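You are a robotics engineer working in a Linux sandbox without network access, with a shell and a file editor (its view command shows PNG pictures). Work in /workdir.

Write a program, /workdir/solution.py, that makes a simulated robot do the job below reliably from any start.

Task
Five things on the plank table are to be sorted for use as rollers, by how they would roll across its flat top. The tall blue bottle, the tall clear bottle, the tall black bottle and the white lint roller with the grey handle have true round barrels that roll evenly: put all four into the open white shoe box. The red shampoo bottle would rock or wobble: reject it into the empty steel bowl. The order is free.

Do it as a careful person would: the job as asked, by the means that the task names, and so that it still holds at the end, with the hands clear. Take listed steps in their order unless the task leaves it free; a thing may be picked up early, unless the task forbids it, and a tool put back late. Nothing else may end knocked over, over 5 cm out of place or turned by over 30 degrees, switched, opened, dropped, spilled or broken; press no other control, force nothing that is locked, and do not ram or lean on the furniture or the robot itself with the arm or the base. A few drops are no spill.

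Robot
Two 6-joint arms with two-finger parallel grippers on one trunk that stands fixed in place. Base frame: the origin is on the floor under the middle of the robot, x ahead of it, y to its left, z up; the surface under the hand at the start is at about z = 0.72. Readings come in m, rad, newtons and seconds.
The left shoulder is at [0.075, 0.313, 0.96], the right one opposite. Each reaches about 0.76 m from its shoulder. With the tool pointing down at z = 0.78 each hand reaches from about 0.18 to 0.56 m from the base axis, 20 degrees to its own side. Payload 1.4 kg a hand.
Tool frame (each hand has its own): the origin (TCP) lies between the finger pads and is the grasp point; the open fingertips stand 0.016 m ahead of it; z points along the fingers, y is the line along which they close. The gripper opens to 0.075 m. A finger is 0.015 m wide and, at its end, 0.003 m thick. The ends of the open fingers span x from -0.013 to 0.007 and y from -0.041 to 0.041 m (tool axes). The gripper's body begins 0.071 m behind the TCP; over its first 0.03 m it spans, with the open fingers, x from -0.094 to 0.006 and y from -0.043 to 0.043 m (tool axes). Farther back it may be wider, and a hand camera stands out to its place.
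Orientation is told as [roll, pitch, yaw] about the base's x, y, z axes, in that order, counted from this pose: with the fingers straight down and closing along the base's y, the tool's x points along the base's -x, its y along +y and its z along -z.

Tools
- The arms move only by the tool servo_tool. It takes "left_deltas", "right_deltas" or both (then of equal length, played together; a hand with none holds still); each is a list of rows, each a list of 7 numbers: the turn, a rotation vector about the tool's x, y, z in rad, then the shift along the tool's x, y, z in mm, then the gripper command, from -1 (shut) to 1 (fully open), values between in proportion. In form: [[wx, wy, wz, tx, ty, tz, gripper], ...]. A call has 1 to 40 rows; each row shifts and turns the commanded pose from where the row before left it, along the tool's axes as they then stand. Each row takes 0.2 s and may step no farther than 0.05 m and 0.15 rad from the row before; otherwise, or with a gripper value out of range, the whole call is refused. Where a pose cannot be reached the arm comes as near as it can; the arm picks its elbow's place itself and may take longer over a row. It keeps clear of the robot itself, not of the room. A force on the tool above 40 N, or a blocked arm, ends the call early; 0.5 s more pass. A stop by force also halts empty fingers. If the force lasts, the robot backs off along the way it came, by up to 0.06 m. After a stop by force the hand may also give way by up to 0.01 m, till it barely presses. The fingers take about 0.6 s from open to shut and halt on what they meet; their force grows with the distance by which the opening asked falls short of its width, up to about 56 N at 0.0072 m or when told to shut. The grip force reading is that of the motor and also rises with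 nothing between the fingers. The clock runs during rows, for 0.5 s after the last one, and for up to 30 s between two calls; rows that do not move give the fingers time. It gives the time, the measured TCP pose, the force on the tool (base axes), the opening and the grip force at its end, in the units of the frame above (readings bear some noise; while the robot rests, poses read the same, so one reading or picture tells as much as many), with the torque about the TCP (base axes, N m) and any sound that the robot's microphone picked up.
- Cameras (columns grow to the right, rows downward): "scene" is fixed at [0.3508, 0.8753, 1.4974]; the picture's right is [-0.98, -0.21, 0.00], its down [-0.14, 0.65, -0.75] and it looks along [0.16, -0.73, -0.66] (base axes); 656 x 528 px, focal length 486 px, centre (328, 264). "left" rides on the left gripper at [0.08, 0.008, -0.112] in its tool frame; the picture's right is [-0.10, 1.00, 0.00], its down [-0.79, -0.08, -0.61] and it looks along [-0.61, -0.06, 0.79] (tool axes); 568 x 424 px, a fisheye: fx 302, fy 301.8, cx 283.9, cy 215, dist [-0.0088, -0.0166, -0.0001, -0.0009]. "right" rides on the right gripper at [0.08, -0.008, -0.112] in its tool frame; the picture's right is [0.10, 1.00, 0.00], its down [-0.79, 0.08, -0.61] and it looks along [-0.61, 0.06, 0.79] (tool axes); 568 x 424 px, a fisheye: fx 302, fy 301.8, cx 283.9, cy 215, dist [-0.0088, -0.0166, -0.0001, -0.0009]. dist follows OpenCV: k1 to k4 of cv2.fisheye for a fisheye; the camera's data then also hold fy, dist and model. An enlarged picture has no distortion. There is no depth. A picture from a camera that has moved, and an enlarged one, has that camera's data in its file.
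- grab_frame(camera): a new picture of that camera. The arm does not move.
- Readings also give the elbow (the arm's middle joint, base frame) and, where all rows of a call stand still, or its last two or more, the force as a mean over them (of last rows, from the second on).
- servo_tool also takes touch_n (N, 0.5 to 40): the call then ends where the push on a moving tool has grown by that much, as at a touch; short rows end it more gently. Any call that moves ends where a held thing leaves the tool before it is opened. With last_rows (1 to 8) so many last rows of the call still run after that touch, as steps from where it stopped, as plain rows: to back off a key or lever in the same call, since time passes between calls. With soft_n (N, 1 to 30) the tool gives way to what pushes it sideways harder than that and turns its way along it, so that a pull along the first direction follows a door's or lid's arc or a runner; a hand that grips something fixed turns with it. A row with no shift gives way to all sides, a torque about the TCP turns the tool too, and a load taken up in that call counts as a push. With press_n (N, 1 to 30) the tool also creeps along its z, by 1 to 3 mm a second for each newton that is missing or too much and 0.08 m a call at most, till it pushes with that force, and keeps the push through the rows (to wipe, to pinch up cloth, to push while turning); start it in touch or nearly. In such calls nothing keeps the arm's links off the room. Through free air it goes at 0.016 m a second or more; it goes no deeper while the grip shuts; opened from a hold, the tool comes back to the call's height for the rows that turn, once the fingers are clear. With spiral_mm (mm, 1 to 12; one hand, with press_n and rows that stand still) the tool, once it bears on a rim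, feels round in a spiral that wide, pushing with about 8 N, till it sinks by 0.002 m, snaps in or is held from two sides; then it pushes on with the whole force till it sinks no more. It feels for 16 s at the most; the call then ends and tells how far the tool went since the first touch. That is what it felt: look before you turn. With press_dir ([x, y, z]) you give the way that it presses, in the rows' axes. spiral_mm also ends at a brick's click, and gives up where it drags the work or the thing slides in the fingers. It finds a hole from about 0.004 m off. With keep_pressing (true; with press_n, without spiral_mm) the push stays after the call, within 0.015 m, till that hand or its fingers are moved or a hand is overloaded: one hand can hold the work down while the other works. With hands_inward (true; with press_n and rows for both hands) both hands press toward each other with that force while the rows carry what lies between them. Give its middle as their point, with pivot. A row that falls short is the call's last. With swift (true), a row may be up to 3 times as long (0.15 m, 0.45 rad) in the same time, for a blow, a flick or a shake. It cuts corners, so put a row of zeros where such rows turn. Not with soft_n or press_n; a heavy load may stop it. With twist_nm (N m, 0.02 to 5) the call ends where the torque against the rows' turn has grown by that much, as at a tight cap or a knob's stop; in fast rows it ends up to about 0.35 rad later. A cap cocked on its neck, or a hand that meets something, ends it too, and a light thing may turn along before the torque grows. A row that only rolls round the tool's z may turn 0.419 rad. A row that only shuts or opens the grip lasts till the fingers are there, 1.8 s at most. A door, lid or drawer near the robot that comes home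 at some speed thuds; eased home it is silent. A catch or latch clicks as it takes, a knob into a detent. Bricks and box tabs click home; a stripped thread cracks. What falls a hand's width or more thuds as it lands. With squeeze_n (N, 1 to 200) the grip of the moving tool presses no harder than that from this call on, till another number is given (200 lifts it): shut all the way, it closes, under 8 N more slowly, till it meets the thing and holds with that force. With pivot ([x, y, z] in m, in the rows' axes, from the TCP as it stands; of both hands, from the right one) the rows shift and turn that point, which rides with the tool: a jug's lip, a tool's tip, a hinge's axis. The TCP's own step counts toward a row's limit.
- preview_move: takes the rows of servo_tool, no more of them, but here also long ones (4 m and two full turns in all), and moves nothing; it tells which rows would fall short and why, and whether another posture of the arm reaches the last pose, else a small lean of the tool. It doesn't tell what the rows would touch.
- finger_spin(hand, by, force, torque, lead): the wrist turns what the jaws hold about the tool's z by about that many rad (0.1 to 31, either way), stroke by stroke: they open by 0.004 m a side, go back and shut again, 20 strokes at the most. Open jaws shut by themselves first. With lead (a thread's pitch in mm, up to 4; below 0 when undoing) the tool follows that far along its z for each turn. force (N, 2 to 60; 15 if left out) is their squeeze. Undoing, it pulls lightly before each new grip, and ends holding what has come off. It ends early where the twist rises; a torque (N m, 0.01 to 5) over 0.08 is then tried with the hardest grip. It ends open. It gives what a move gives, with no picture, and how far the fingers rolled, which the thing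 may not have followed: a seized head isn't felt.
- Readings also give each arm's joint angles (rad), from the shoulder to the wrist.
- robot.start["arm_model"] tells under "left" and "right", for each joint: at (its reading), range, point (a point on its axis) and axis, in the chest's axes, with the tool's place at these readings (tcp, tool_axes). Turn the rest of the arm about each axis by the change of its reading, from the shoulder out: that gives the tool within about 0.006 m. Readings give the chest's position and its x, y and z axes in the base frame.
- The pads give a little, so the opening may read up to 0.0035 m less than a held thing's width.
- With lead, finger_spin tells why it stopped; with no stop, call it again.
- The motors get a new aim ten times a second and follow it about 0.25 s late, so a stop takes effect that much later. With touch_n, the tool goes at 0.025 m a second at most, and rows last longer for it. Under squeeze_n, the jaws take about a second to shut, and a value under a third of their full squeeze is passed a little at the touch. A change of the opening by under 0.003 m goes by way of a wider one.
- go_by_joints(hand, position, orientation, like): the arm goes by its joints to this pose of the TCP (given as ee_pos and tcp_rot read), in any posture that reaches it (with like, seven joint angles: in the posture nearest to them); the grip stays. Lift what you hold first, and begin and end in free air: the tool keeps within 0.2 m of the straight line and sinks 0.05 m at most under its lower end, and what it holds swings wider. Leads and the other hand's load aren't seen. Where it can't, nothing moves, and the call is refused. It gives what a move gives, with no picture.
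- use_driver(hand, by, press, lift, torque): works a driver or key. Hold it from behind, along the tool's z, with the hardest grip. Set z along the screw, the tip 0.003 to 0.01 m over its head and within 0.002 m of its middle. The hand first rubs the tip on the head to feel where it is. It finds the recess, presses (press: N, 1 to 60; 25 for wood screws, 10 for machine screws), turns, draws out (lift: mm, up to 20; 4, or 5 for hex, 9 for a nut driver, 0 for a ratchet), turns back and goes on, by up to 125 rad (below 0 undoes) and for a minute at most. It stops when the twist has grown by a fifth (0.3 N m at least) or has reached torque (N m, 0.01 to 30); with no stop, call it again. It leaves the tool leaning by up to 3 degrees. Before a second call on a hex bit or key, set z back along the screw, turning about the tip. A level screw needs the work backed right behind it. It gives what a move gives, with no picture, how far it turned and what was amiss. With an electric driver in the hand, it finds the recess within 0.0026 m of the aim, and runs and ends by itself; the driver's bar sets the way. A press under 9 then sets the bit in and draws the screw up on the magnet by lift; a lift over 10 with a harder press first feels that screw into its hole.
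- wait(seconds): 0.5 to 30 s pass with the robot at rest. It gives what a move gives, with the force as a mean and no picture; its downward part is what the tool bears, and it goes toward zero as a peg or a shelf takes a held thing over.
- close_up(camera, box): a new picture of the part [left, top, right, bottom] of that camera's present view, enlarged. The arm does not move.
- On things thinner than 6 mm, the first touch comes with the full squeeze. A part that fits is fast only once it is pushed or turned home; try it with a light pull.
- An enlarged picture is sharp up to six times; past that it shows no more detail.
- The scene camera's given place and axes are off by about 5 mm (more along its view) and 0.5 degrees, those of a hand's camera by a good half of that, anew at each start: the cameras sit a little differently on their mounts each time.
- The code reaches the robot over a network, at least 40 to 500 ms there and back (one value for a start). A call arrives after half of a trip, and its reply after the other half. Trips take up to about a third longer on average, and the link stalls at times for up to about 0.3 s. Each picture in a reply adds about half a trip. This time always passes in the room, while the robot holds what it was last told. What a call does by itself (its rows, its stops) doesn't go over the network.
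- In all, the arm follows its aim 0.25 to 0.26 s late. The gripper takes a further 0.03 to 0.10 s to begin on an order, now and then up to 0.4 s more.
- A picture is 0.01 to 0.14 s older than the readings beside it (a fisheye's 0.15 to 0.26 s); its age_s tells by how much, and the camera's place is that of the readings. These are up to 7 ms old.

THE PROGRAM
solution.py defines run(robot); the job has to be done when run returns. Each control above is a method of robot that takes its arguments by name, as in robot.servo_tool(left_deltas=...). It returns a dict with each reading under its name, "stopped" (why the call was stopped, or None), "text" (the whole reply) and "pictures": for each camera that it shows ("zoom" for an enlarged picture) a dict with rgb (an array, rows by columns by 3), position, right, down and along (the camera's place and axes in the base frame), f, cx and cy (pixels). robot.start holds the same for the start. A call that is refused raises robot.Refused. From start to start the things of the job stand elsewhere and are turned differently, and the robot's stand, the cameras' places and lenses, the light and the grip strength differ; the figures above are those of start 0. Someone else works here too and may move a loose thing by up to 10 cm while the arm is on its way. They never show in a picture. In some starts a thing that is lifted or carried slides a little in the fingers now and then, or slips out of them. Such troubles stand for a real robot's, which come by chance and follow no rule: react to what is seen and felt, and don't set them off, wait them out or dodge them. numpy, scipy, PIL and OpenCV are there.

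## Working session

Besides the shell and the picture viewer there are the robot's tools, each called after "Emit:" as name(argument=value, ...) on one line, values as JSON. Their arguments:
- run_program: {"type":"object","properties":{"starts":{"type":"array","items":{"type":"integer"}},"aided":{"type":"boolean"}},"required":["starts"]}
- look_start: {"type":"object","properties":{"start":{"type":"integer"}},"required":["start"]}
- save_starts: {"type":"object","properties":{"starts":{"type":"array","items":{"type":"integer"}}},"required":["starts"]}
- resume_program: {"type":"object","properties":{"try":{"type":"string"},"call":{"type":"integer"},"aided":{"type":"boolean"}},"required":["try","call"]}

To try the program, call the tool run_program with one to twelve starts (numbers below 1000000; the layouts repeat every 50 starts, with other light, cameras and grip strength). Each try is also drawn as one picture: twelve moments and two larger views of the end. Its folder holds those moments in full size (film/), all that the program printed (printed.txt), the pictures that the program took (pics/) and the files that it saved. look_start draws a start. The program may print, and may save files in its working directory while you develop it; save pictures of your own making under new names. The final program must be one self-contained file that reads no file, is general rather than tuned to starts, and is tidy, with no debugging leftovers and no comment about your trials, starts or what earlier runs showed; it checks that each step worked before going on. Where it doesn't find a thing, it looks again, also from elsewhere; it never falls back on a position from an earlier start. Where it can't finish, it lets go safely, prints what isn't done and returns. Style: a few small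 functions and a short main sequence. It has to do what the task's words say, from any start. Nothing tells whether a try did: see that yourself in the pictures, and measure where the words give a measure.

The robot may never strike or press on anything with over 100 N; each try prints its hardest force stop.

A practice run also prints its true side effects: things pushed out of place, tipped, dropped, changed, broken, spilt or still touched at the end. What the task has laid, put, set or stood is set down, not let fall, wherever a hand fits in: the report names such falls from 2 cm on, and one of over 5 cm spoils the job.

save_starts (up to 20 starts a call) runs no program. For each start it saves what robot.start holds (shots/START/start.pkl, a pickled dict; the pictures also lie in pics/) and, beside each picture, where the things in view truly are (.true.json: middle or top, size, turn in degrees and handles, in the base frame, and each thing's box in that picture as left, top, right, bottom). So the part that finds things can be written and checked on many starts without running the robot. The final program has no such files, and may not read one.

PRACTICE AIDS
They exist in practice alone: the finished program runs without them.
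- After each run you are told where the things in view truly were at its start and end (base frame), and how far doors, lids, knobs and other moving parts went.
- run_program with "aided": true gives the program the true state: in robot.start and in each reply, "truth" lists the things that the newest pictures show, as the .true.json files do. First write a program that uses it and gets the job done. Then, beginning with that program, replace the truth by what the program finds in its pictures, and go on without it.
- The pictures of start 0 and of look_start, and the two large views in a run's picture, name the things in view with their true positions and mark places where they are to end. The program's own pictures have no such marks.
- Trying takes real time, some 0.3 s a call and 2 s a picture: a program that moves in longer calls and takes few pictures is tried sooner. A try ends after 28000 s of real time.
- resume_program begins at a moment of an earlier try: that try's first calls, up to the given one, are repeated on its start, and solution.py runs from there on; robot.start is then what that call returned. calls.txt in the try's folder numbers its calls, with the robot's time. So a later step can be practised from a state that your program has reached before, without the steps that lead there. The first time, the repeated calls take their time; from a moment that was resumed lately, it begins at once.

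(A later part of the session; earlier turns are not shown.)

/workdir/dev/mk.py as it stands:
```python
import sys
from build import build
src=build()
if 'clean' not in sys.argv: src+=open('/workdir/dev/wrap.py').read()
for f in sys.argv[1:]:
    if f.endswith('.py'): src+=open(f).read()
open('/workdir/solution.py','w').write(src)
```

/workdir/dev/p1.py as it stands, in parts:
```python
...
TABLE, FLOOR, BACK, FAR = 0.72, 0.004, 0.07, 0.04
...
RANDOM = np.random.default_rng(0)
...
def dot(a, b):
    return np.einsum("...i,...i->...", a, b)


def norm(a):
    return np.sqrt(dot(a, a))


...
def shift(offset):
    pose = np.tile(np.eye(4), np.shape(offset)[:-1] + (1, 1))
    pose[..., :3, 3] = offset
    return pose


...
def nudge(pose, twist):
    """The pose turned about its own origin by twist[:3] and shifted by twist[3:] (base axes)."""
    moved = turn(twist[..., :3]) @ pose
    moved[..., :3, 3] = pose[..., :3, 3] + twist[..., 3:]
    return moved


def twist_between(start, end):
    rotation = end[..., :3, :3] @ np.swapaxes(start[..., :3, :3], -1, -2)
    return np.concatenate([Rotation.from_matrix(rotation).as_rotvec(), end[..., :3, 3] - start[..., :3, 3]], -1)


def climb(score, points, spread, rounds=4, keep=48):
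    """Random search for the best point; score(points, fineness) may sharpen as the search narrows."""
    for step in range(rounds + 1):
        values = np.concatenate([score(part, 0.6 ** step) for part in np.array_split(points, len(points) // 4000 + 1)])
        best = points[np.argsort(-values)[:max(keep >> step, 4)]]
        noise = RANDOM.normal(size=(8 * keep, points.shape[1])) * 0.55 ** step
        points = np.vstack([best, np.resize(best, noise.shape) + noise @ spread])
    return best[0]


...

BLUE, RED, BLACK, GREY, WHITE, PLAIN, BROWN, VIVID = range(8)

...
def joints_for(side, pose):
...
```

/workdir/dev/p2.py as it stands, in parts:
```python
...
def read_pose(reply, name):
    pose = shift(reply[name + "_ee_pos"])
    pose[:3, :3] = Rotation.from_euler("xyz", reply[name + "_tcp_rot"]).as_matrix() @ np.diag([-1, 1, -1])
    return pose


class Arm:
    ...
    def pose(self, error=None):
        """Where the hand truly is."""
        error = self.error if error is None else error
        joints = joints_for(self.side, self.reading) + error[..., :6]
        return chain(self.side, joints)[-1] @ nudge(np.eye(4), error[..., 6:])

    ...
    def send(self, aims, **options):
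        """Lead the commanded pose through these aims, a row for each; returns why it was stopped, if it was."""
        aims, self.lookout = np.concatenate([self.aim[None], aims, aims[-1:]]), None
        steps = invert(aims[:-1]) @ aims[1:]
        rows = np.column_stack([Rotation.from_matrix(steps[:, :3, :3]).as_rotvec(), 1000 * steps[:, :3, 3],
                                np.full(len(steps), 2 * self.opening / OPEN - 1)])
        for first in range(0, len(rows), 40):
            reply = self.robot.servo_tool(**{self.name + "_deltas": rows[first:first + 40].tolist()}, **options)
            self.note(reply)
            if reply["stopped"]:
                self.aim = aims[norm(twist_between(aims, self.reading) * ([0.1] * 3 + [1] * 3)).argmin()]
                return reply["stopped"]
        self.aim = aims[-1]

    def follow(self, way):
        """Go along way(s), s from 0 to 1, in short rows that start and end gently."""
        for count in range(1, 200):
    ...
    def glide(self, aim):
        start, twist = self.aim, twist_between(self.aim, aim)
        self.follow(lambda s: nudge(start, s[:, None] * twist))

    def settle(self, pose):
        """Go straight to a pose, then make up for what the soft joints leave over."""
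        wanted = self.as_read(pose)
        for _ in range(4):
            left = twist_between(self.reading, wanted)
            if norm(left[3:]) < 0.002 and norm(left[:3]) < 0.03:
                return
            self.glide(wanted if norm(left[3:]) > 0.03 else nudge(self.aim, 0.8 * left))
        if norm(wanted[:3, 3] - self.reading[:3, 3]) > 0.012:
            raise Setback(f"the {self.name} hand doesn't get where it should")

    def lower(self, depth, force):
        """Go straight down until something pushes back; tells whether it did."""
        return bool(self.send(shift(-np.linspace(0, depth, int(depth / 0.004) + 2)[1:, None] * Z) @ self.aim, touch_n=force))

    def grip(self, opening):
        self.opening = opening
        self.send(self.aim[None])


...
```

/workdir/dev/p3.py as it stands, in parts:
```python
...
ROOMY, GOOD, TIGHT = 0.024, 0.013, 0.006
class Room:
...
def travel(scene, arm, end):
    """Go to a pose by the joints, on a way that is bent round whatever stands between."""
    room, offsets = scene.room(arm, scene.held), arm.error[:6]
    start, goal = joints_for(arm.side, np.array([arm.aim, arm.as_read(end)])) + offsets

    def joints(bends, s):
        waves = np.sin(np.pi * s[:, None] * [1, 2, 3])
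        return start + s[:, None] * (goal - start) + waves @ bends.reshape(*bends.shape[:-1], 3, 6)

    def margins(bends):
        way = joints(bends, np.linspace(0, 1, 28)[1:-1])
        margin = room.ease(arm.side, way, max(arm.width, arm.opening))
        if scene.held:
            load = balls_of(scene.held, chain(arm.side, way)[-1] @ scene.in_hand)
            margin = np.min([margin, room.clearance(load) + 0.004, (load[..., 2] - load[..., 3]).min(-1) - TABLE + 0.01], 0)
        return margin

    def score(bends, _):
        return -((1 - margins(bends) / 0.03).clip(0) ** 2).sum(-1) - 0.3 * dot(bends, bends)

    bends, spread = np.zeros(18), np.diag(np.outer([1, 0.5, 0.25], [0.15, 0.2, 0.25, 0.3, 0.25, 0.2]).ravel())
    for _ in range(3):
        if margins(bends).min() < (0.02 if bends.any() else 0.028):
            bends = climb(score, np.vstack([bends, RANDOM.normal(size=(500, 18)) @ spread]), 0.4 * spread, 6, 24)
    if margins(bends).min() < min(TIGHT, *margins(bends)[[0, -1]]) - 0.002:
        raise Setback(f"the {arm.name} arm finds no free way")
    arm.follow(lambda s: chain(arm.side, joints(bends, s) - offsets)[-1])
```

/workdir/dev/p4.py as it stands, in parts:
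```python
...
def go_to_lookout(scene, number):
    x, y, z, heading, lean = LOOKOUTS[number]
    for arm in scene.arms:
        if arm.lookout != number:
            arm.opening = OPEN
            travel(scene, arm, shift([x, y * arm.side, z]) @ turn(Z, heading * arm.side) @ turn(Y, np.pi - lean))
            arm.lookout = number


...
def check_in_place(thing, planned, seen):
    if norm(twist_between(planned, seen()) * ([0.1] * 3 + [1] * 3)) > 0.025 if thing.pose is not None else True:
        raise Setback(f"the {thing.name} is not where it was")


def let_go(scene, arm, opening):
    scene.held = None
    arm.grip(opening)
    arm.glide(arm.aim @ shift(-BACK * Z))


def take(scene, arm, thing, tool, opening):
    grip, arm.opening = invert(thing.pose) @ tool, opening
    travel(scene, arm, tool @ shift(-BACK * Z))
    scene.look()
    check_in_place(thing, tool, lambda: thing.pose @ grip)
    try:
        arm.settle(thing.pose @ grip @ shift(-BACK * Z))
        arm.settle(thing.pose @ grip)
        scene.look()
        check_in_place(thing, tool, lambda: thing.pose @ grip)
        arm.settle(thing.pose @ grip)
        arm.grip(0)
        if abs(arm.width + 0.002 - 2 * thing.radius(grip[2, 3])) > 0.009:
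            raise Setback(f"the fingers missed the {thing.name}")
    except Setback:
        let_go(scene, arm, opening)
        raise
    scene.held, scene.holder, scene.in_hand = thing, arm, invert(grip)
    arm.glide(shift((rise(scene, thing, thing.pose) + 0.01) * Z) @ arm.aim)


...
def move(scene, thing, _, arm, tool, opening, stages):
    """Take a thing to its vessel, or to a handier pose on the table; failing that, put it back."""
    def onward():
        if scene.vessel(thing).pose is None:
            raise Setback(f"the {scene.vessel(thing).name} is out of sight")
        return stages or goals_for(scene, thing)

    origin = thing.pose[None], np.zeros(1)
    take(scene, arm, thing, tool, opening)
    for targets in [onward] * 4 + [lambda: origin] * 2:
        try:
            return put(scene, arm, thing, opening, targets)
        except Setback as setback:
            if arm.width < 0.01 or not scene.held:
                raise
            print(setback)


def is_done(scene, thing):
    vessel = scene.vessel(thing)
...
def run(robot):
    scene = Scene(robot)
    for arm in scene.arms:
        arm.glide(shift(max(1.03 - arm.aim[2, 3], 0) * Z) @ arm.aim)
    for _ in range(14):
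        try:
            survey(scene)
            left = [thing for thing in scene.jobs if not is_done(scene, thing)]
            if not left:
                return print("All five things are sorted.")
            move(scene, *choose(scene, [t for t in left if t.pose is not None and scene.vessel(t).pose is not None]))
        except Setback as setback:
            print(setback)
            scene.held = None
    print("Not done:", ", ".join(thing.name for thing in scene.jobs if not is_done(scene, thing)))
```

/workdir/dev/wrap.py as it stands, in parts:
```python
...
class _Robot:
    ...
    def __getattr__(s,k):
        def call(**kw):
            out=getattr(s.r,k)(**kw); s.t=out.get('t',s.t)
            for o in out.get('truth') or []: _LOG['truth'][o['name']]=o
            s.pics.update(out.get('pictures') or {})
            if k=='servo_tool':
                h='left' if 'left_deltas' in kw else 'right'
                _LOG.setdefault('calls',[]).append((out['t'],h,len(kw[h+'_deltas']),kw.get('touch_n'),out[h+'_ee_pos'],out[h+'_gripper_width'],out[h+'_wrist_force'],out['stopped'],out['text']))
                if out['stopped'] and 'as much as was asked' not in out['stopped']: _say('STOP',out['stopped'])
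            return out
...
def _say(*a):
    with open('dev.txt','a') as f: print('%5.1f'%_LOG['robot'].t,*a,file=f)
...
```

```bash
cd /workdir/dev; python3 - <<'EOF'
s=open('p2.py').read()
s=s.replace("""            if reply["stopped"]:
                self.aim = aims[norm(twist_between(aims, self.reading) * ([0.1] * 3 + [1] * 3)).argmin()]
                return reply["stopped"]
        self.aim = aims[-1]
""","""            if reply["stopped"]:
                break
        self.aim = aims[apart(aims, self.reading).argmin() if reply["stopped"] else -1]
        if "out of reach" in reply["text"] or apart(self.aim, self.reading) > 0.035:
            self.aim = self.reading
        return reply["stopped"]
""")
s=s.replace("""        for _ in range(4):
            left = twist_between(self.reading, wanted)
            if norm(left[3:]) < 0.002 and norm(left[:3]) < 0.03:
                return
            self.glide(wanted if norm(left[3:]) > 0.03 else nudge(self.aim, 0.8 * left))
        if norm(wanted[:3, 3] - self.reading[:3, 3]) > 0.012:
""","""        for _ in range(4):
            if apart(self.reading, wanted) > tolerance:
                self.glide(nudge(self.aim, twist_between(self.reading, wanted)))
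        if apart(self.reading, wanted) > 0.012:
""").replace("def settle(self, pose):","def settle(self, pose, tolerance=0.004):")
open('p2.py','w').write(s)
s=open('p1.py').read()
s=s.replace('''def climb(''','''def apart(start, end):
    """How far two poses are apart, a radian counting as 0.1 m."""
    return norm(twist_between(start, end) * np.repeat([0.1, 1], 3))


def climb(''')
open('p1.py','w').write(s)
s=open('p3.py').read()
s=s.replace("- 0.3 * dot(bends, bends)","- 0.05 * dot(bends / scale, bends / scale)")
s=s.replace("""    bends, spread = np.zeros(18), np.diag(np.outer([1, 0.5, 0.25], [0.15, 0.2, 0.25, 0.3, 0.25, 0.2]).ravel())
    for _ in range(3):
        if margins(bends).min() < (0.02 if bends.any() else 0.028):
            bends = climb(score, np.vstack([bends, RANDOM.normal(size=(500, 18)) @ spread]), 0.4 * spread, 6, 24)
    if margins(bends).min() < min(TIGHT, *margins(bends)[[0, -1]]) - 0.002:
""","""    def keeps(margin):
        return margins(bends).min() >= min(margin, *margins(bends)[[0, -1]])

    bends, scale = np.zeros(18), np.outer([1, 0.5, 0.25], [0.15, 0.2, 0.25, 0.3, 0.25, 0.2]).ravel()
    for wanted in (0.028, 0.02, 0.015, TIGHT):
        if not keeps(wanted):
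            bends = climb(score, np.vstack([bends, RANDOM.normal(size=(500, 18)) * scale]), 0.4 * np.diag(scale), 6, 24)
    if not keeps(0.002):
""")
open('p3.py','w').write(s)
s=open('p4.py').read()
s=s.replace("""    if norm(twist_between(planned, seen()) * ([0.1] * 3 + [1] * 3)) > 0.025 if thing.pose is not None else True:""","""    if thing.pose is None or apart(planned, seen()) > 0.025:""")
s=s.replace("""        arm.settle(thing.pose @ grip)
        arm.grip(0)""","""        arm.settle(thing.pose @ grip, 0.0025)
        arm.grip(0)""")
s=s.replace("""            if arm.width < 0.01 or not scene.held:
                raise
            print(setback)
""","""            if arm.width < 0.01 or not scene.held:
                raise
            print(setback)
    arm.lower(thing.pose[2, 3] - TABLE, 6)
    let_go(scene, arm, opening)
""")
s=s.replace("""    for arm in scene.arms:
        arm.glide(shift(max(1.03 - arm.aim[2, 3], 0) * Z) @ arm.aim)
""","")
s=s.replace("range(14)","range(8)")
open('p4.py','w').write(s)
s=open('wrap.py').read()
s=s.replace("""                if out['stopped'] and 'as much""","""                if 'out of reach' in out['text']: _say('REACH',[l for l in out['text'].split('\\n') if 'out of reach' in l][0][:250])
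                if out['stopped'] and 'as much""")
open('wrap.py','w').write(s)
EOF
python3 mk.py; python3 -c "
import pickle
C=pickle.load(open('/workdir/runs/006_start10/calls.pkl','rb'))
for c in C:
    if 150<c[0]<190: print(c[:7])
"
```

```text
(150.4, 'left', 2, None, [0.4422, 0.1214, 0.9068], 0.0659, [-2.7, -0.8, 2.3])
(154.3, 'left', 2, None, [0.4425, 0.121, 0.9067], 0.0304, [-2.2, -0.7, 1.5])
(156.0, 'left', 5, None, [0.4388, 0.1219, 0.9547], 0.0304, [-0.6, 1.1, -3.2])
(166.7, 'left', 32, None, [0.6482, 0.0257, 1.0583], 0.0304, [-3.0, 2.3, -1.5])
(170.1, 'left', 2, None, [0.6488, 0.0242, 1.0551], 0.0304, [0.7, -0.8, 1.2])
(177.0, 'left', 31, 12, [0.6503, 0.0236, 0.9397], 0.03, [-4.9, 1.9, 2.0])
(178.1, 'left', 2, None, [0.6503, 0.0235, 0.9377], 0.03, [1.4, -2.0, -0.6])
(179.7, 'left', 11, 4, [0.6496, 0.0235, 0.9233], 0.03, [0.1, -0.5, -1.2])
(183.0, 'left', 2, None, [0.651, 0.023, 0.9258], 0.03, [-5.0, 2.3, -0.4])
(185.1, 'left', 8, 4, [0.652, 0.0217, 0.9129], 0.03, [-2.4, 1.0, -1.0])
(186.4, 'left', 2, None, [0.6522, 0.0219, 0.913], 0.0663, [-0.2, -0.6, -0.3])
(188.1, 'left', 5, None, [0.5957, 0.0478, 0.938], 0.0663, [3.5, -1.1, -2.5])
```

Emit:
run_program(starts=[10,4,2], aided=true)

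```text
start 10: the program ran to its end; ended at 583 s after 417 calls; force stops 0; side effects: none; picture: runs/007_start10/film.png
truly, at the start (base frame, m): lint roller middle [0.514, 0.418, 0.746], turned 121.0 degrees; shoe box middle [0.662, 0.105, 0.778], turned 90.0 degrees; empty black bottle middle [0.482, -0.033, 0.829], turned 120.0 degrees; empty clear bottle middle [0.438, 0.118, 0.819], turned -99.0 degrees; empty blue bottle middle [0.495, 0.202, 0.839], turned 92.0 degrees; red shampoo bottle middle [0.53, -0.12, 0.794], turned 90.0 degrees; bright steel rinse bowl middle [0.508, -0.309, 0.748], turned 17.0 degrees; lid middle [0.53, -0.12, 0.863], turned 90.0 degrees; lid middle [0.482, -0.033, 0.933], turned 120.0 degrees; lid middle [0.495, 0.202, 0.953], turned 92.0 degrees; green basket middle [0.752, -0.244, 0.751], turned 93.0 degrees; clothes peg jaw middle [0.755, -0.277, 0.729], turned to -0.0 degrees (shut 0.0, open 15.0); clothes peg middle [0.751, -0.27, 0.729], turned -177.0 degrees; clothes peg jaw middle [0.758, -0.304, 0.729], turned to -0.0 degrees (shut 0.0, open 15.0); clothes peg middle [0.754, -0.297, 0.729], turned 176.0 degrees; clothes peg jaw middle [0.758, -0.25, 0.729], turned to -0.0 degrees (shut 0.0, open 15.0)
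truly, at the end (base frame, m): lint roller middle [0.643, 0.197, 0.832], turned 166.0 degrees; shoe box middle [0.662, 0.105, 0.778], turned 90.0 degrees; empty black bottle middle [0.68, 0.084, 0.833], turned 146.0 degrees; empty clear bottle middle [0.652, -0.003, 0.823], turned -99.0 degrees; empty blue bottle middle [0.626, 0.122, 0.843], turned 92.0 degrees; red shampoo bottle middle [0.509, -0.31, 0.798], turned 51.0 degrees; bright steel rinse bowl middle [0.508, -0.309, 0.748], turned 17.0 degrees; lid middle [0.509, -0.31, 0.867], turned 51.0 degrees; lid middle [0.626, 0.122, 0.957], turned 92.0 degrees
truly, parts that move: clothes peg jaw turns from 0 (shut) to 15 (open) degrees: -0 at the start, -0 to -0 on the way, -0 at the end; clothes peg jaw turns from 0 (shut) to 15 (open) degrees: -0 at the start, -0 to -0 on the way, -0 at the end; clothes peg jaw turns from 0 (shut) to 15 (open) degrees: -0 at the start, -0 to -0 on the way, -0 at the end; clothes peg jaw turns from 0 (shut) to 15 (open) degrees: -0 at the start, -0 to -0 on the way, -0 at the end; clothes peg jaw turns from 0 (shut) to 15 (open) degrees: -0 at the start, -0 to -0 on the way, -0 at the end; clothes peg jaw turns from 0 (shut) to 15 (open) degrees: -0 at the start, -0 to -0 on the way, -0 at the end; glass case lid turns from 0 (shut) to 105 (open) degrees: -0 at the start, -0 to -0 on the way, -0 at the end; soap pump slides from 0 (shut) to 13 (open) mm: -0 at the start, -0 to -0 on the way, -0 at the end
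the clear bottle doesn't come down
the clear bottle doesn't come down
the clear bottle doesn't come down
the clear bottle doesn't come down
the clear bottle doesn't come down
the blue bottle doesn't come down
the blue bottle doesn't come down
All five things are sorted.

start 4: the program ran to its end; ended at 558 s after 413 calls; force stops 0; side effects: none; picture: runs/007_start4/film.png
truly, at the start (base frame, m): lint roller middle [0.479, 0.295, 0.746], turned 13.0 degrees; shoe box middle [0.612, 0.055, 0.778], turned 90.0 degrees; empty black bottle middle [0.443, -0.058, 0.829], turned -116.0 degrees; empty clear bottle middle [0.418, 0.036, 0.819], turned 124.0 degrees; empty blue bottle middle [0.414, 0.157, 0.839], turned -61.0 degrees; red shampoo bottle middle [0.442, -0.186, 0.794], turned -16.0 degrees; bright steel rinse bowl middle [0.5, -0.372, 0.748], turned -173.0 degrees; lid middle [0.443, -0.058, 0.933], turned -116.0 degrees; lid middle [0.418, 0.036, 0.913], turned 124.0 degrees; lid middle [0.442, -0.186, 0.863], turned -16.0 degrees; lid middle [0.414, 0.157, 0.953], turned -61.0 degrees; soap pump middle [0.665, 0.475, 0.854], slid to -0.0 (shut 0.0, open 0.013); stain remover spray trigger middle [0.675, 0.556, 0.9], turned to -0.0 degrees (shut 0.0, open 20.0)
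truly, at the end (base frame, m): lint roller middle [0.583, 0.145, 0.832], turned -112.0 degrees; shoe box middle [0.612, 0.055, 0.778], turned 90.0 degrees; empty black bottle middle [0.569, 0.035, 0.833], turned -115.0 degrees; empty clear bottle middle [0.624, -0.036, 0.823], turned 114.0 degrees; empty blue bottle middle [0.665, 0.034, 0.843], turned -85.0 degrees; red shampoo bottle middle [0.504, -0.375, 0.798], turned -43.0 degrees; bright steel rinse bowl middle [0.5, -0.372, 0.748], turned -173.0 degrees; lid middle [0.504, -0.375, 0.867], turned -43.0 degrees; lid middle [0.569, 0.035, 0.937], turned -115.0 degrees; lid middle [0.624, -0.036, 0.917], turned 114.0 degrees
truly, parts that move: soap pump slides from 0 (shut) to 13 (open) mm: -0 at the start, -0 to -0 on the way, -0 at the end; stain remover spray trigger turns from 0 (shut) to 20 (open) degrees: -0 at the start, -0 to -0 on the way, -0 at the end; clothes peg jaw turns from 0 (shut) to 15 (open) degrees: -0 at the start, -0 to -0 on the way, -0 at the end; clothes peg jaw turns from 0 (shut) to 15 (open) degrees: -0 at the start, -0 to -0 on the way, -0 at the end; clothes peg jaw turns from 0 (shut) to 15 (open) degrees: -0 at the start, -0 to -0 on the way, -0 at the end; glass case lid turns from 0 (shut) to 105 (open) degrees: -0 at the start, -0 to -0 on the way, -0 at the end
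the black bottle doesn't come down
the blue bottle doesn't come down
the blue bottle doesn't come down
the blue bottle doesn't come down
the blue bottle doesn't come down
the blue bottle doesn't come down
the blue bottle doesn't come down
the lint roller doesn't come down
nothing that is left can be reached
nothing that is left can be reached
Not done: lint roller

start 2: the program ran to its end; ended at 676 s after 561 calls; force stops 2, the hardest at 40 N; side effects: shoe box was pushed out of place; picture: runs/007_start2/film.png
truly, at the start (base frame, m): lint roller middle [0.566, 0.314, 0.746], turned -5.0 degrees; shoe box middle [0.712, 0.105, 0.778], turned 90.0 degrees; empty black bottle middle [0.531, -0.026, 0.829], turned -86.0 degrees; empty clear bottle middle [0.498, 0.071, 0.819], turned 111.0 degrees; empty blue bottle middle [0.547, 0.227, 0.839], turned 80.0 degrees; red shampoo bottle middle [0.651, -0.106, 0.794], turned 170.0 degrees; bright steel rinse bowl middle [0.581, -0.4, 0.748], turned 121.0 degrees; lid middle [0.531, -0.026, 0.933], turned -86.0 degrees; lid middle [0.498, 0.071, 0.913], turned 111.0 degrees; lid middle [0.547, 0.227, 0.953], turned 80.0 degrees; lid middle [0.651, -0.106, 0.863], turned 170.0 degrees
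truly, at the end (base frame, m): lint roller middle [0.566, 0.314, 0.746], turned -5.0 degrees; shoe box middle [0.651, 0.097, 0.778], turned 72.0 degrees; empty black bottle middle [0.658, 0.131, 0.833], turned -63.0 degrees; empty clear bottle middle [0.574, 0.046, 0.823], turned 90.0 degrees; empty blue bottle middle [0.554, 0.223, 0.839], turned 82.0 degrees; red shampoo bottle middle [0.558, -0.382, 0.798], turned 119.0 degrees; bright steel rinse bowl middle [0.581, -0.4, 0.748], turned 121.0 degrees; lid middle [0.558, -0.382, 0.867], turned 119.0 degrees; lid middle [0.554, 0.223, 0.953], turned 82.0 degrees; lid middle [0.574, 0.046, 0.917], turned 90.0 degrees; lid middle [0.658, 0.131, 0.937], turned -63.0 degrees
truly, parts that move: clothes peg jaw turns from 0 (shut) to 15 (open) degrees: -0 at the start, -0 to -0 on the way, -0 at the end; clothes peg jaw turns from 0 (shut) to 15 (open) degrees: -0 at the start, -0 to -0 on the way, -0 at the end; clothes peg jaw turns from 0 (shut) to 15 (open) degrees: -0 at the start, -0 to -0 on the way, -0 at the end; clothes peg jaw turns from 0 (shut) to 15 (open) degrees: -0 at the start, -0 to -0 on the way, -0 at the end; clothes peg jaw turns from 0 (shut) to 15 (open) degrees: -0 at the start, -0 to -0 on the way, -0 at the end; glass case lid turns from 0 (shut) to 105 (open) degrees: -0 at the start, -0 to -0 on the way, -0 at the end; soap pump slides from 0 (shut) to 13 (open) mm: -0 at the start, -0 to -0 on the way, -0 at the end; stain remover spray trigger turns from 0 (shut) to 20 (open) degrees: -0 at the start, -0 to -0 on the way, -0 at the end
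the clear bottle doesn't come down
the black bottle doesn't come down
there is no room for the black bottle
there is no room for the black bottle
there is no room for the black bottle
the black bottle doesn't come down
the blue bottle doesn't come down
the blue bottle doesn't come down
the blue bottle doesn't come down
the left hand doesn't get where it should
the blue bottle doesn't come down
the blue bottle doesn't come down
the blue bottle doesn't come down
the blue bottle doesn't come down
the blue bottle doesn't come down
the blue bottle doesn't come down
stopped in row 5 (right hand): the force on the tool passed its limit at 40 N (the readings are from after the stop); the commanded pose is now the measured one
stopped in row 5 (right hand): the force on the tool passed its limit at 40 N (the readings are from after the stop); the commanded pose is now the measured one
Not done: clear bottle, blue bottle, lint roller
```

```bash
cd /workdir/runs; tail -qn1 007*/dev.txt; cat > ../dev/calls.py <<'EOF'
import pickle,sys
C=pickle.load(open(f'/workdir/runs/{sys.argv[1]}/calls.pkl','rb'))
for c in C:
    if float(sys.argv[2])<=c[0]<=float(sys.argv[3]): print(c[0],c[1][0],c[2],c[3],c[4],c[5],c[6],(c[7] or '')[11:17])
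EOF
grep -v " L[0-9]" 007_start10/dev.txt | cut -c1-120; python3 ../dev/calls.py 007_start10 88 150
```

```text
581.2 END real 775s cpu 134s
675.9 END real 1014s cpu 188s
550.8 END real 780s cpu 142s
  6.8 MOVE red shampoo bottle right merit 24 h 0.138 gamma 55 
 53.5 RELEASE red shampoo bottle at [ 519. -306.  725.] goal [ 517. -306.  724.] w 0.0277
 60.3 REACH right hand out of reach, approached as far as the arm can: row 15 (row 15: joint 4 at its end (1 is at the s
 60.3 MOVE clear bottle left merit 23 h 0.187 gamma 25 
104.9 SETBACK the clear bottle doesn't come down
125.5 SETBACK the clear bottle doesn't come down
158.1 SETBACK the clear bottle doesn't come down
180.0 SETBACK the clear bottle doesn't come down
199.9 RELEASE clear bottle at [445. 118. 719.] goal [443. 119. 720.] w 0.03
206.8 REACH left hand out of reach, approached as far as the arm can: row 15 (row 15: joint 4 at its end (1 is at the sh
206.8 MOVE clear bottle left merit 23 h 0.187 gamma 25 
249.2 SETBACK the clear bottle doesn't come down
276.9 RELEASE clear bottle at [657.   0. 724.] goal [653.   3. 724.] w 0.0304
285.8 REACH left hand out of reach, approached as far as the arm can: row 25 (row 25: joint 4 at its end (1 is at the sh
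285.8 MOVE black bottle left merit 20 h 0.207 gamma 25 
341.8 RELEASE black bottle at [687.  86. 724.] goal [681.  87. 724.] w 0.0304
352.0 MOVE blue bottle left merit 18 h 0.227 gamma 25 
400.1 SETBACK the blue bottle doesn't come down
431.4 SETBACK the blue bottle doesn't come down
452.1 RELEASE blue bottle at [630. 124. 725.] goal [623. 128. 724.] w 0.0304
460.4 MOVE lint roller left merit 17 h 0.175 gamma -20 staged
511.3 RELEASE lint roller at [556. 324. 744.] goal [557. 324. 745.] w 0.0296
521.6 MOVE lint roller left merit 18 h 0.175 gamma 25 
572.1 RELEASE lint roller at [644. 200. 726.] goal [632. 201. 727.] w 0.0293
581.2 END real 775s cpu 134s
91.3 l 2 None [0.6477, 0.0036, 1.0503] 0.0304 [-6.1, 2.2, -1.9] 
92.5 l 2 None [0.6504, 0.0025, 1.052] 0.0304 [8.7, -5.1, 3.8] 
94.5 l 30 12 [0.6501, 0.0026, 1.0138] 0.0304 [-2.5, 1.7, -1.9] row 7 
97.8 l 21 12 [0.6483, 0.0011, 1.0094] 0.0304 [-3.5, 2.5, -1.4] row 2 
101.2 l 19 12 [0.6483, 0.0014, 1.0059] 0.0304 [9.1, -5.2, 3.0] row 3 
104.9 l 3 None [0.6497, 0.0018, 1.0577] 0.0304 [1.5, -0.4, 0.2] 
108.7 l 2 None [0.6445, 0.0012, 1.0586] 0.0304 [-4.9, 3.2, -3.9] 
112.0 l 2 None [0.6492, -0.0007, 1.042] 0.0304 [5.5, -3.4, 2.0] 
113.1 l 2 None [0.6501, 0.0008, 1.0476] 0.0304 [-0.1, -1.0, -0.8] 
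114.2 l 2 None [0.6499, 0.0016, 1.0546] 0.0304 [-0.6, 0.0, -3.5] 
115.3 l 30 12 [0.6478, 0.0014, 1.0516] 0.0304 [-2.8, 2.2, -2.5] row 2 
118.8 l 30 12 [0.6475, 0.0017, 1.0473] 0.0304 [-3.6, 1.3, -3.1] row 3 
122.1 l 29 12 [0.6479, 0.0015, 1.0427] 0.0304 [1.2, -1.2, 0.3] row 2 
125.5 l 2 None [0.6499, 0.0011, 1.0575] 0.0304 [-2.9, 1.0, -2.1] 
129.4 l 2 None [0.6465, -0.0006, 1.055] 0.03 [3.4, -1.0, 0.3] 
132.8 l 2 None [0.6468, 0.0009, 1.048] 0.03 [-3.0, 1.5, -3.7] 
133.9 l 2 None [0.6483, 0.0016, 1.0623] 0.03 [-3.4, 1.5, -1.6] 
135.0 l 2 None [0.648, 0.0028, 1.0485] 0.03 [-2.2, 1.4, -2.2] 
136.1 l 2 None [0.6484, 0.003, 1.0579] 0.03 [-4.3, 1.9, -2.8] 
137.2 l 31 12 [0.6489, 0.0029, 1.0499] 0.03 [7.0, -3.6, 2.5] row 2 
140.7 l 29 12 [0.6492, 0.0029, 1.0417] 0.03 [5.9, -3.6, 0.8] row 2 
149.1 l 27 12 [0.6436, 0.0058, 0.9498] 0.03 [-0.8, 0.6, 1.1] 
```

View /workdir/runs/007_start10/film.png

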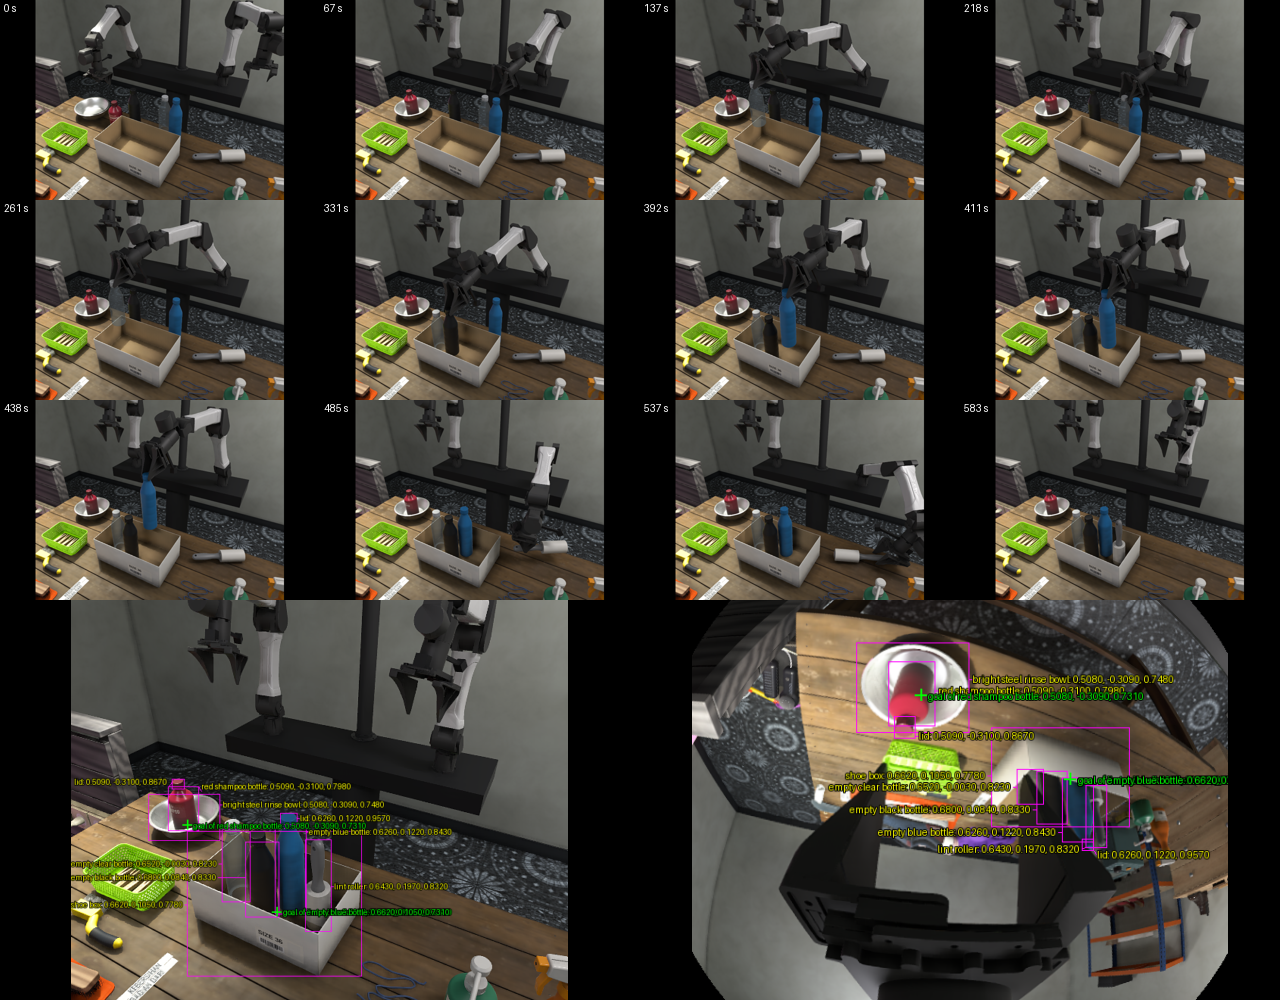

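```bash
cd /workdir/runs; python3 - <<'EOF'
import pickle,numpy as np,sys
sys.path.insert(0,'/workdir/dev');import sol as S
d=pickle.load(open('/workdir/shots/3/start.pkl','rb'))
print([(j['range']) for j in d['arm_model']['left']['joints']] if 'joints' in d['arm_model']['left'] else d['arm_model']['left'])
print(d['left_joint angles'],S.joints_for(1,S.read_pose(d,'left')).round(3))
EOF
tail -14 007_start4/dev.txt | cut -c1-230; echo; sed -n 1,22p 007_start2/dev.txt | cut -c1-200
```

```text
{'at': [0.46967, 0.16703, 0.0, 1.45543, 1.51407, 1.56224, 0.47089], 'range': [[-2.58309, 3.01942], [-1.53589, 2.05949], [0.0, 0.0], [0.03491, 3.05433], [-1.53589, 1.53589], [0.03491, 3.10669], [-2.05949, 2.05949]], 'point': [[0.06, 0.3, -0.0409], [0.0778, 0.2909, 0.0], [0.0778, 0.2909, 0.0], [0.1169, 0.2711, 0.2603], [0.3379, 0.1589, 0.3076], [0.3734, 0.1409, 0.2338], [0.3382, 0.1584, 0.1983]], 'axis': [[0.0, 0.0, -1.0], [0.4526, 0.8917, 0.0], [0.0, 0.0, 0.0], [0.4526, 0.8917, 0.0], [0.4526, 0.8917, 0.0], [0.8917, -0.4526, 0.0051], [-0.0006, 0.0099, 1.0]], 'slides': [False, False, False, False, False, False, False], 'tcp': [0.2943, 0.1571, 0.0673], 'tool_axes': [[-1.0, -0.0011, -0.0006], [-0.0011, 1.0, -0.0099], [0.0006, -0.0099, -1.0]]}
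[0.469, 0.168, 0.0, 1.456, 1.515, 1.562, 0.471] [-0.469  0.168  1.215  1.754 -0.009 -0.471]
493.6 L67 put 1s blu -7,-1,1 0.9/92|red -7,-1,1 1.7/58|ste -8,-1,0 1.8/93|sho -8,-1,0 1.3/80|bla -5,-4,2 1.0/57|lin -5,-1,-4 2.1/66|cle -10,-2,1 0.7/78
498.0 L68 set_do 1s blu -7,-1,1 1.0/92|red -7,-1,1 1.7/57|ste -8,-1,0 1.8/92|sho -8,-2,0 1.4/81|bla -1,-1,2 1.0/52|lin -5,-1,-3 2.2/69|cle -7,-1,1 0.8/76
501.6 L69 set_do 1s blu -7,-1,1 1.0/92|red -7,-1,1 1.7/57|ste -8,-1,0 1.8/92|sho -8,-2,0 1.4/83|bla -1,-1,2 1.0/55|lin -5,-1,-4 1.9/65|cle -7,-1,1 1.0/73
510.7 L70 set_do 1s blu -7,-1,1 1.2/90|red -7,-1,1 1.7/58|ste -8,-1,0 1.8/92|sho -7,-2,0 1.3/84|bla -2,-1,2 1.0/69|lin -6,-2,-4 1.1/70|cle -6,-1,1 1.2/76
516.9 SETBACK the lint roller doesn't come down
516.9 L71 put 1s blu -7,-1,1 0.8/92|red -7,-2,1 1.7/58|ste -8,-2,0 1.8/92|sho -7,-2,0 1.3/82|bla -1,-1,2 1.1/48|lin -5,-2,-4 2.0/63|cle -8,-3,1 0.8/76
520.5 L72 put 1s blu -7,-1,1 0.9/92|red -6,-2,1 1.7/57|ste -7,-2,0 1.8/93|sho -6,-2,0 1.4/80|bla -1,-2,2 1.1/50|lin -6,-3,-5 2.0/61|cle -9,-3,1 0.8/77
536.5 L73 set_do 1s blu -7,-1,1 1.1/91|red -7,-2,1 1.7/58|ste -8,-2,0 1.8/92|sho -8,-2,0 1.3/83|bla -2,-2,2 1.0/68|lin -6,-3,-4 1.0/73|cle -6,-2,1 1.2/71
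541.9 RELEASE lint roller at [574. 142. 726.] goal [570. 146. 727.] w 0.0294
550.8 L74 survey 4s blu -8,-1,1 1.1/93|red -7,-2,1 2.5/56|ste -8,-2,0 2.6/93|sho -7,-2,0 1.9/80|bla -4,-3,2 1.1/72|lin 325,25,-86 2.0/51|cle -8,-2,1 0.9/73
550.8 SETBACK nothing that is left can be reached
550.8 L75 survey 1s blu -8,-1,1 1.1/93|red -7,-2,1 2.5/56|ste -8,-2,0 2.6/93|sho -7,-2,0 1.9/80|bla -4,-3,2 1.2/71|lin 328,23,-86 2.0/46|cle -8,-2,1 1.0/73
550.8 SETBACK nothing that is left can be reached
550.8 END real 780s cpu 142s

  6.4 L00 survey 8s blu 15,12,1 2.4/87|red 28,15,1 1.7/87|ste 34,18,0 3.0/92|sho 24,6,0 1.4/61|bla 24,12,1 1.8/70|lin 18,13,0 2.3/68|cle 19,11,1 2.3/82
  6.4 MOVE red shampoo bottle right merit 14 h 0.137 gamma 25 
 21.1 L01 take 2s blu 10,11,1 1.5/93|red 20,14,1 1.4/69|ste 29,18,0 1.9/93|sho 17,9,0 1.6/67|bla 14,14,1 1.8/65|lin 13,11,0 2.0/66|cle 13,11,1 1.5/80
 26.3 L02 take 1s blu 7,10,1 1.5/94|red 10,10,1 1.3/77|ste 25,16,0 1.8/96|sho 14,12,0 1.5/75|bla 12,12,1 1.7/62|lin 11,10,0 2.0/66|cle 11,10,1 1.3/87
 33.1 L03 put 1s blu 7,9,1 1.5/91|red 13,10,2 1.2/78|ste 23,14,0 1.8/93|sho 13,11,0 1.5/77|bla 11,12,1 1.7/75|lin 11,9,0 1.8/69|cle 9,9,1 1.3/86
 40.7 L04 put 1s blu 6,9,1 1.5/92|red 20,-4,4 2.0/44|ste 20,14,0 1.7/83|sho 11,10,0 1.1/79|bla 10,10,1 1.2/74|lin 10,9,0 1.8/71|cle 8,9,1 1.3/84
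 50.2 L05 set_do 1s blu 6,8,1 1.5/92|red 19,-3,-4 1.7/46|ste 21,5,0 2.1/65|sho 11,9,0 1.1/79|bla 10,9,1 1.2/72|lin 10,8,0 1.8/68|cle 8,8,1 1.3/83
 53.8 RELEASE red shampoo bottle at [ 592. -387.  721.] goal [ 602. -394.  724.] w 0.0272
 61.9 L06 survey 5s blu 7,9,1 2.4/91|red 26,8,3 2.5/60|ste 22,10,0 2.6/90|sho 12,11,0 1.5/78|bla 14,8,1 1.8/66|lin 10,8,0 2.1/73|cle 10,8,1 2.3/81
 61.9 MOVE clear bottle left merit 21 h 0.187 gamma 10 
 73.0 L07 take 1s blu 3,9,1 1.8/85|red 22,8,1 2.2/64|ste 19,9,0 2.6/88|sho 9,10,0 1.2/83|bla 10,7,1 1.8/67|lin 11,9,0 0.9/58|cle 7,7,1 2.1/76
 79.0 L08 take 1s blu 2,9,1 1.1/83|red 20,8,0 2.2/64|ste 18,9,0 2.6/87|sho 8,9,0 1.2/77|bla 10,7,1 1.5/64|lin 10,8,0 0.9/57|cle 7,7,1 1.7/78
 83.4 L09 put 1s blu 5,8,1 1.0/87|red 20,7,0 2.3/64|ste 18,9,0 2.6/88|sho 9,9,0 1.1/84|bla 10,6,1 1.6/64|lin 9,8,0 1.0/61|cle 8,6,1 1.7/76
 91.8 L10 put 1s blu 6,7,1 1.5/85|red 21,7,0 1.8/61|ste 18,8,0 1.9/93|sho 10,9,0 1.1/82|bla 13,8,1 0.9/57|lin 9,8,0 1.2/61|cle 19,8,1 1.3/77
103.6 L11 set_do 1s blu 4,8,1 1.4/86|red 19,7,0 1.9/59|ste 16,8,0 2.3/88|sho 7,9,0 1.2/83|bla 7,5,1 1.2/58|lin 8,8,0 1.2/62|cle 15,8,1 0.9/65
107.6 L12 set_do 1s blu 4,8,1 1.4/84|red 18,7,0 1.9/57|ste 15,9,0 2.3/87|sho 7,10,0 1.2/84|bla 7,5,1 1.2/57|lin 8,8,0 1.2/63|cle 11,9,2 0.9/70
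111.3 L13 set_do 1s blu 4,9,1 1.3/85|red 18,7,0 1.9/58|ste 15,9,0 2.3/88|sho 6,10,0 1.2/83|bla 7,5,1 1.2/54|lin 8,9,0 1.2/63|cle 11,10,2 0.9/70
116.1 SETBACK the clear bottle doesn't come down
116.1 L14 put 1s blu 4,8,1 1.5/85|red 19,8,0 1.7/59|ste 16,9,0 1.8/92|sho 7,10,0 1.0/84|bla 11,8,1 0.9/56|lin 7,9,0 1.2/61|cle 12,9,2 1.2/85
119.1 L15 put 1s blu 4,8,1 1.5/85|red 20,7,0 1.9/60|ste 16,9,0 1.9/92|sho 8,10,0 1.1/84|bla 13,9,1 0.9/57|lin 8,9,0 1.2/60|cle 12,8,2 1.2/82
131.1 L16 set_do 2s blu 3,9,1 1.3/86|red 18,8,0 1.9/57|ste 14,9,0 2.3/88|sho 6,10,0 1.1/84|bla 6,5,1 1.2/59|lin 7,9,0 1.3/60|cle 9,10,2 0.9/68
134.9 L17 set_do 1s blu 3,9,1 1.3/86|red 17,8,0 1.9/57|ste 14,9,0 2.3/89|sho 6,10,0 1.1/84|bla 6,5,1 1.2/57|lin 6,9,0 1.3/59|cle 8,10,3 0.9/71
```

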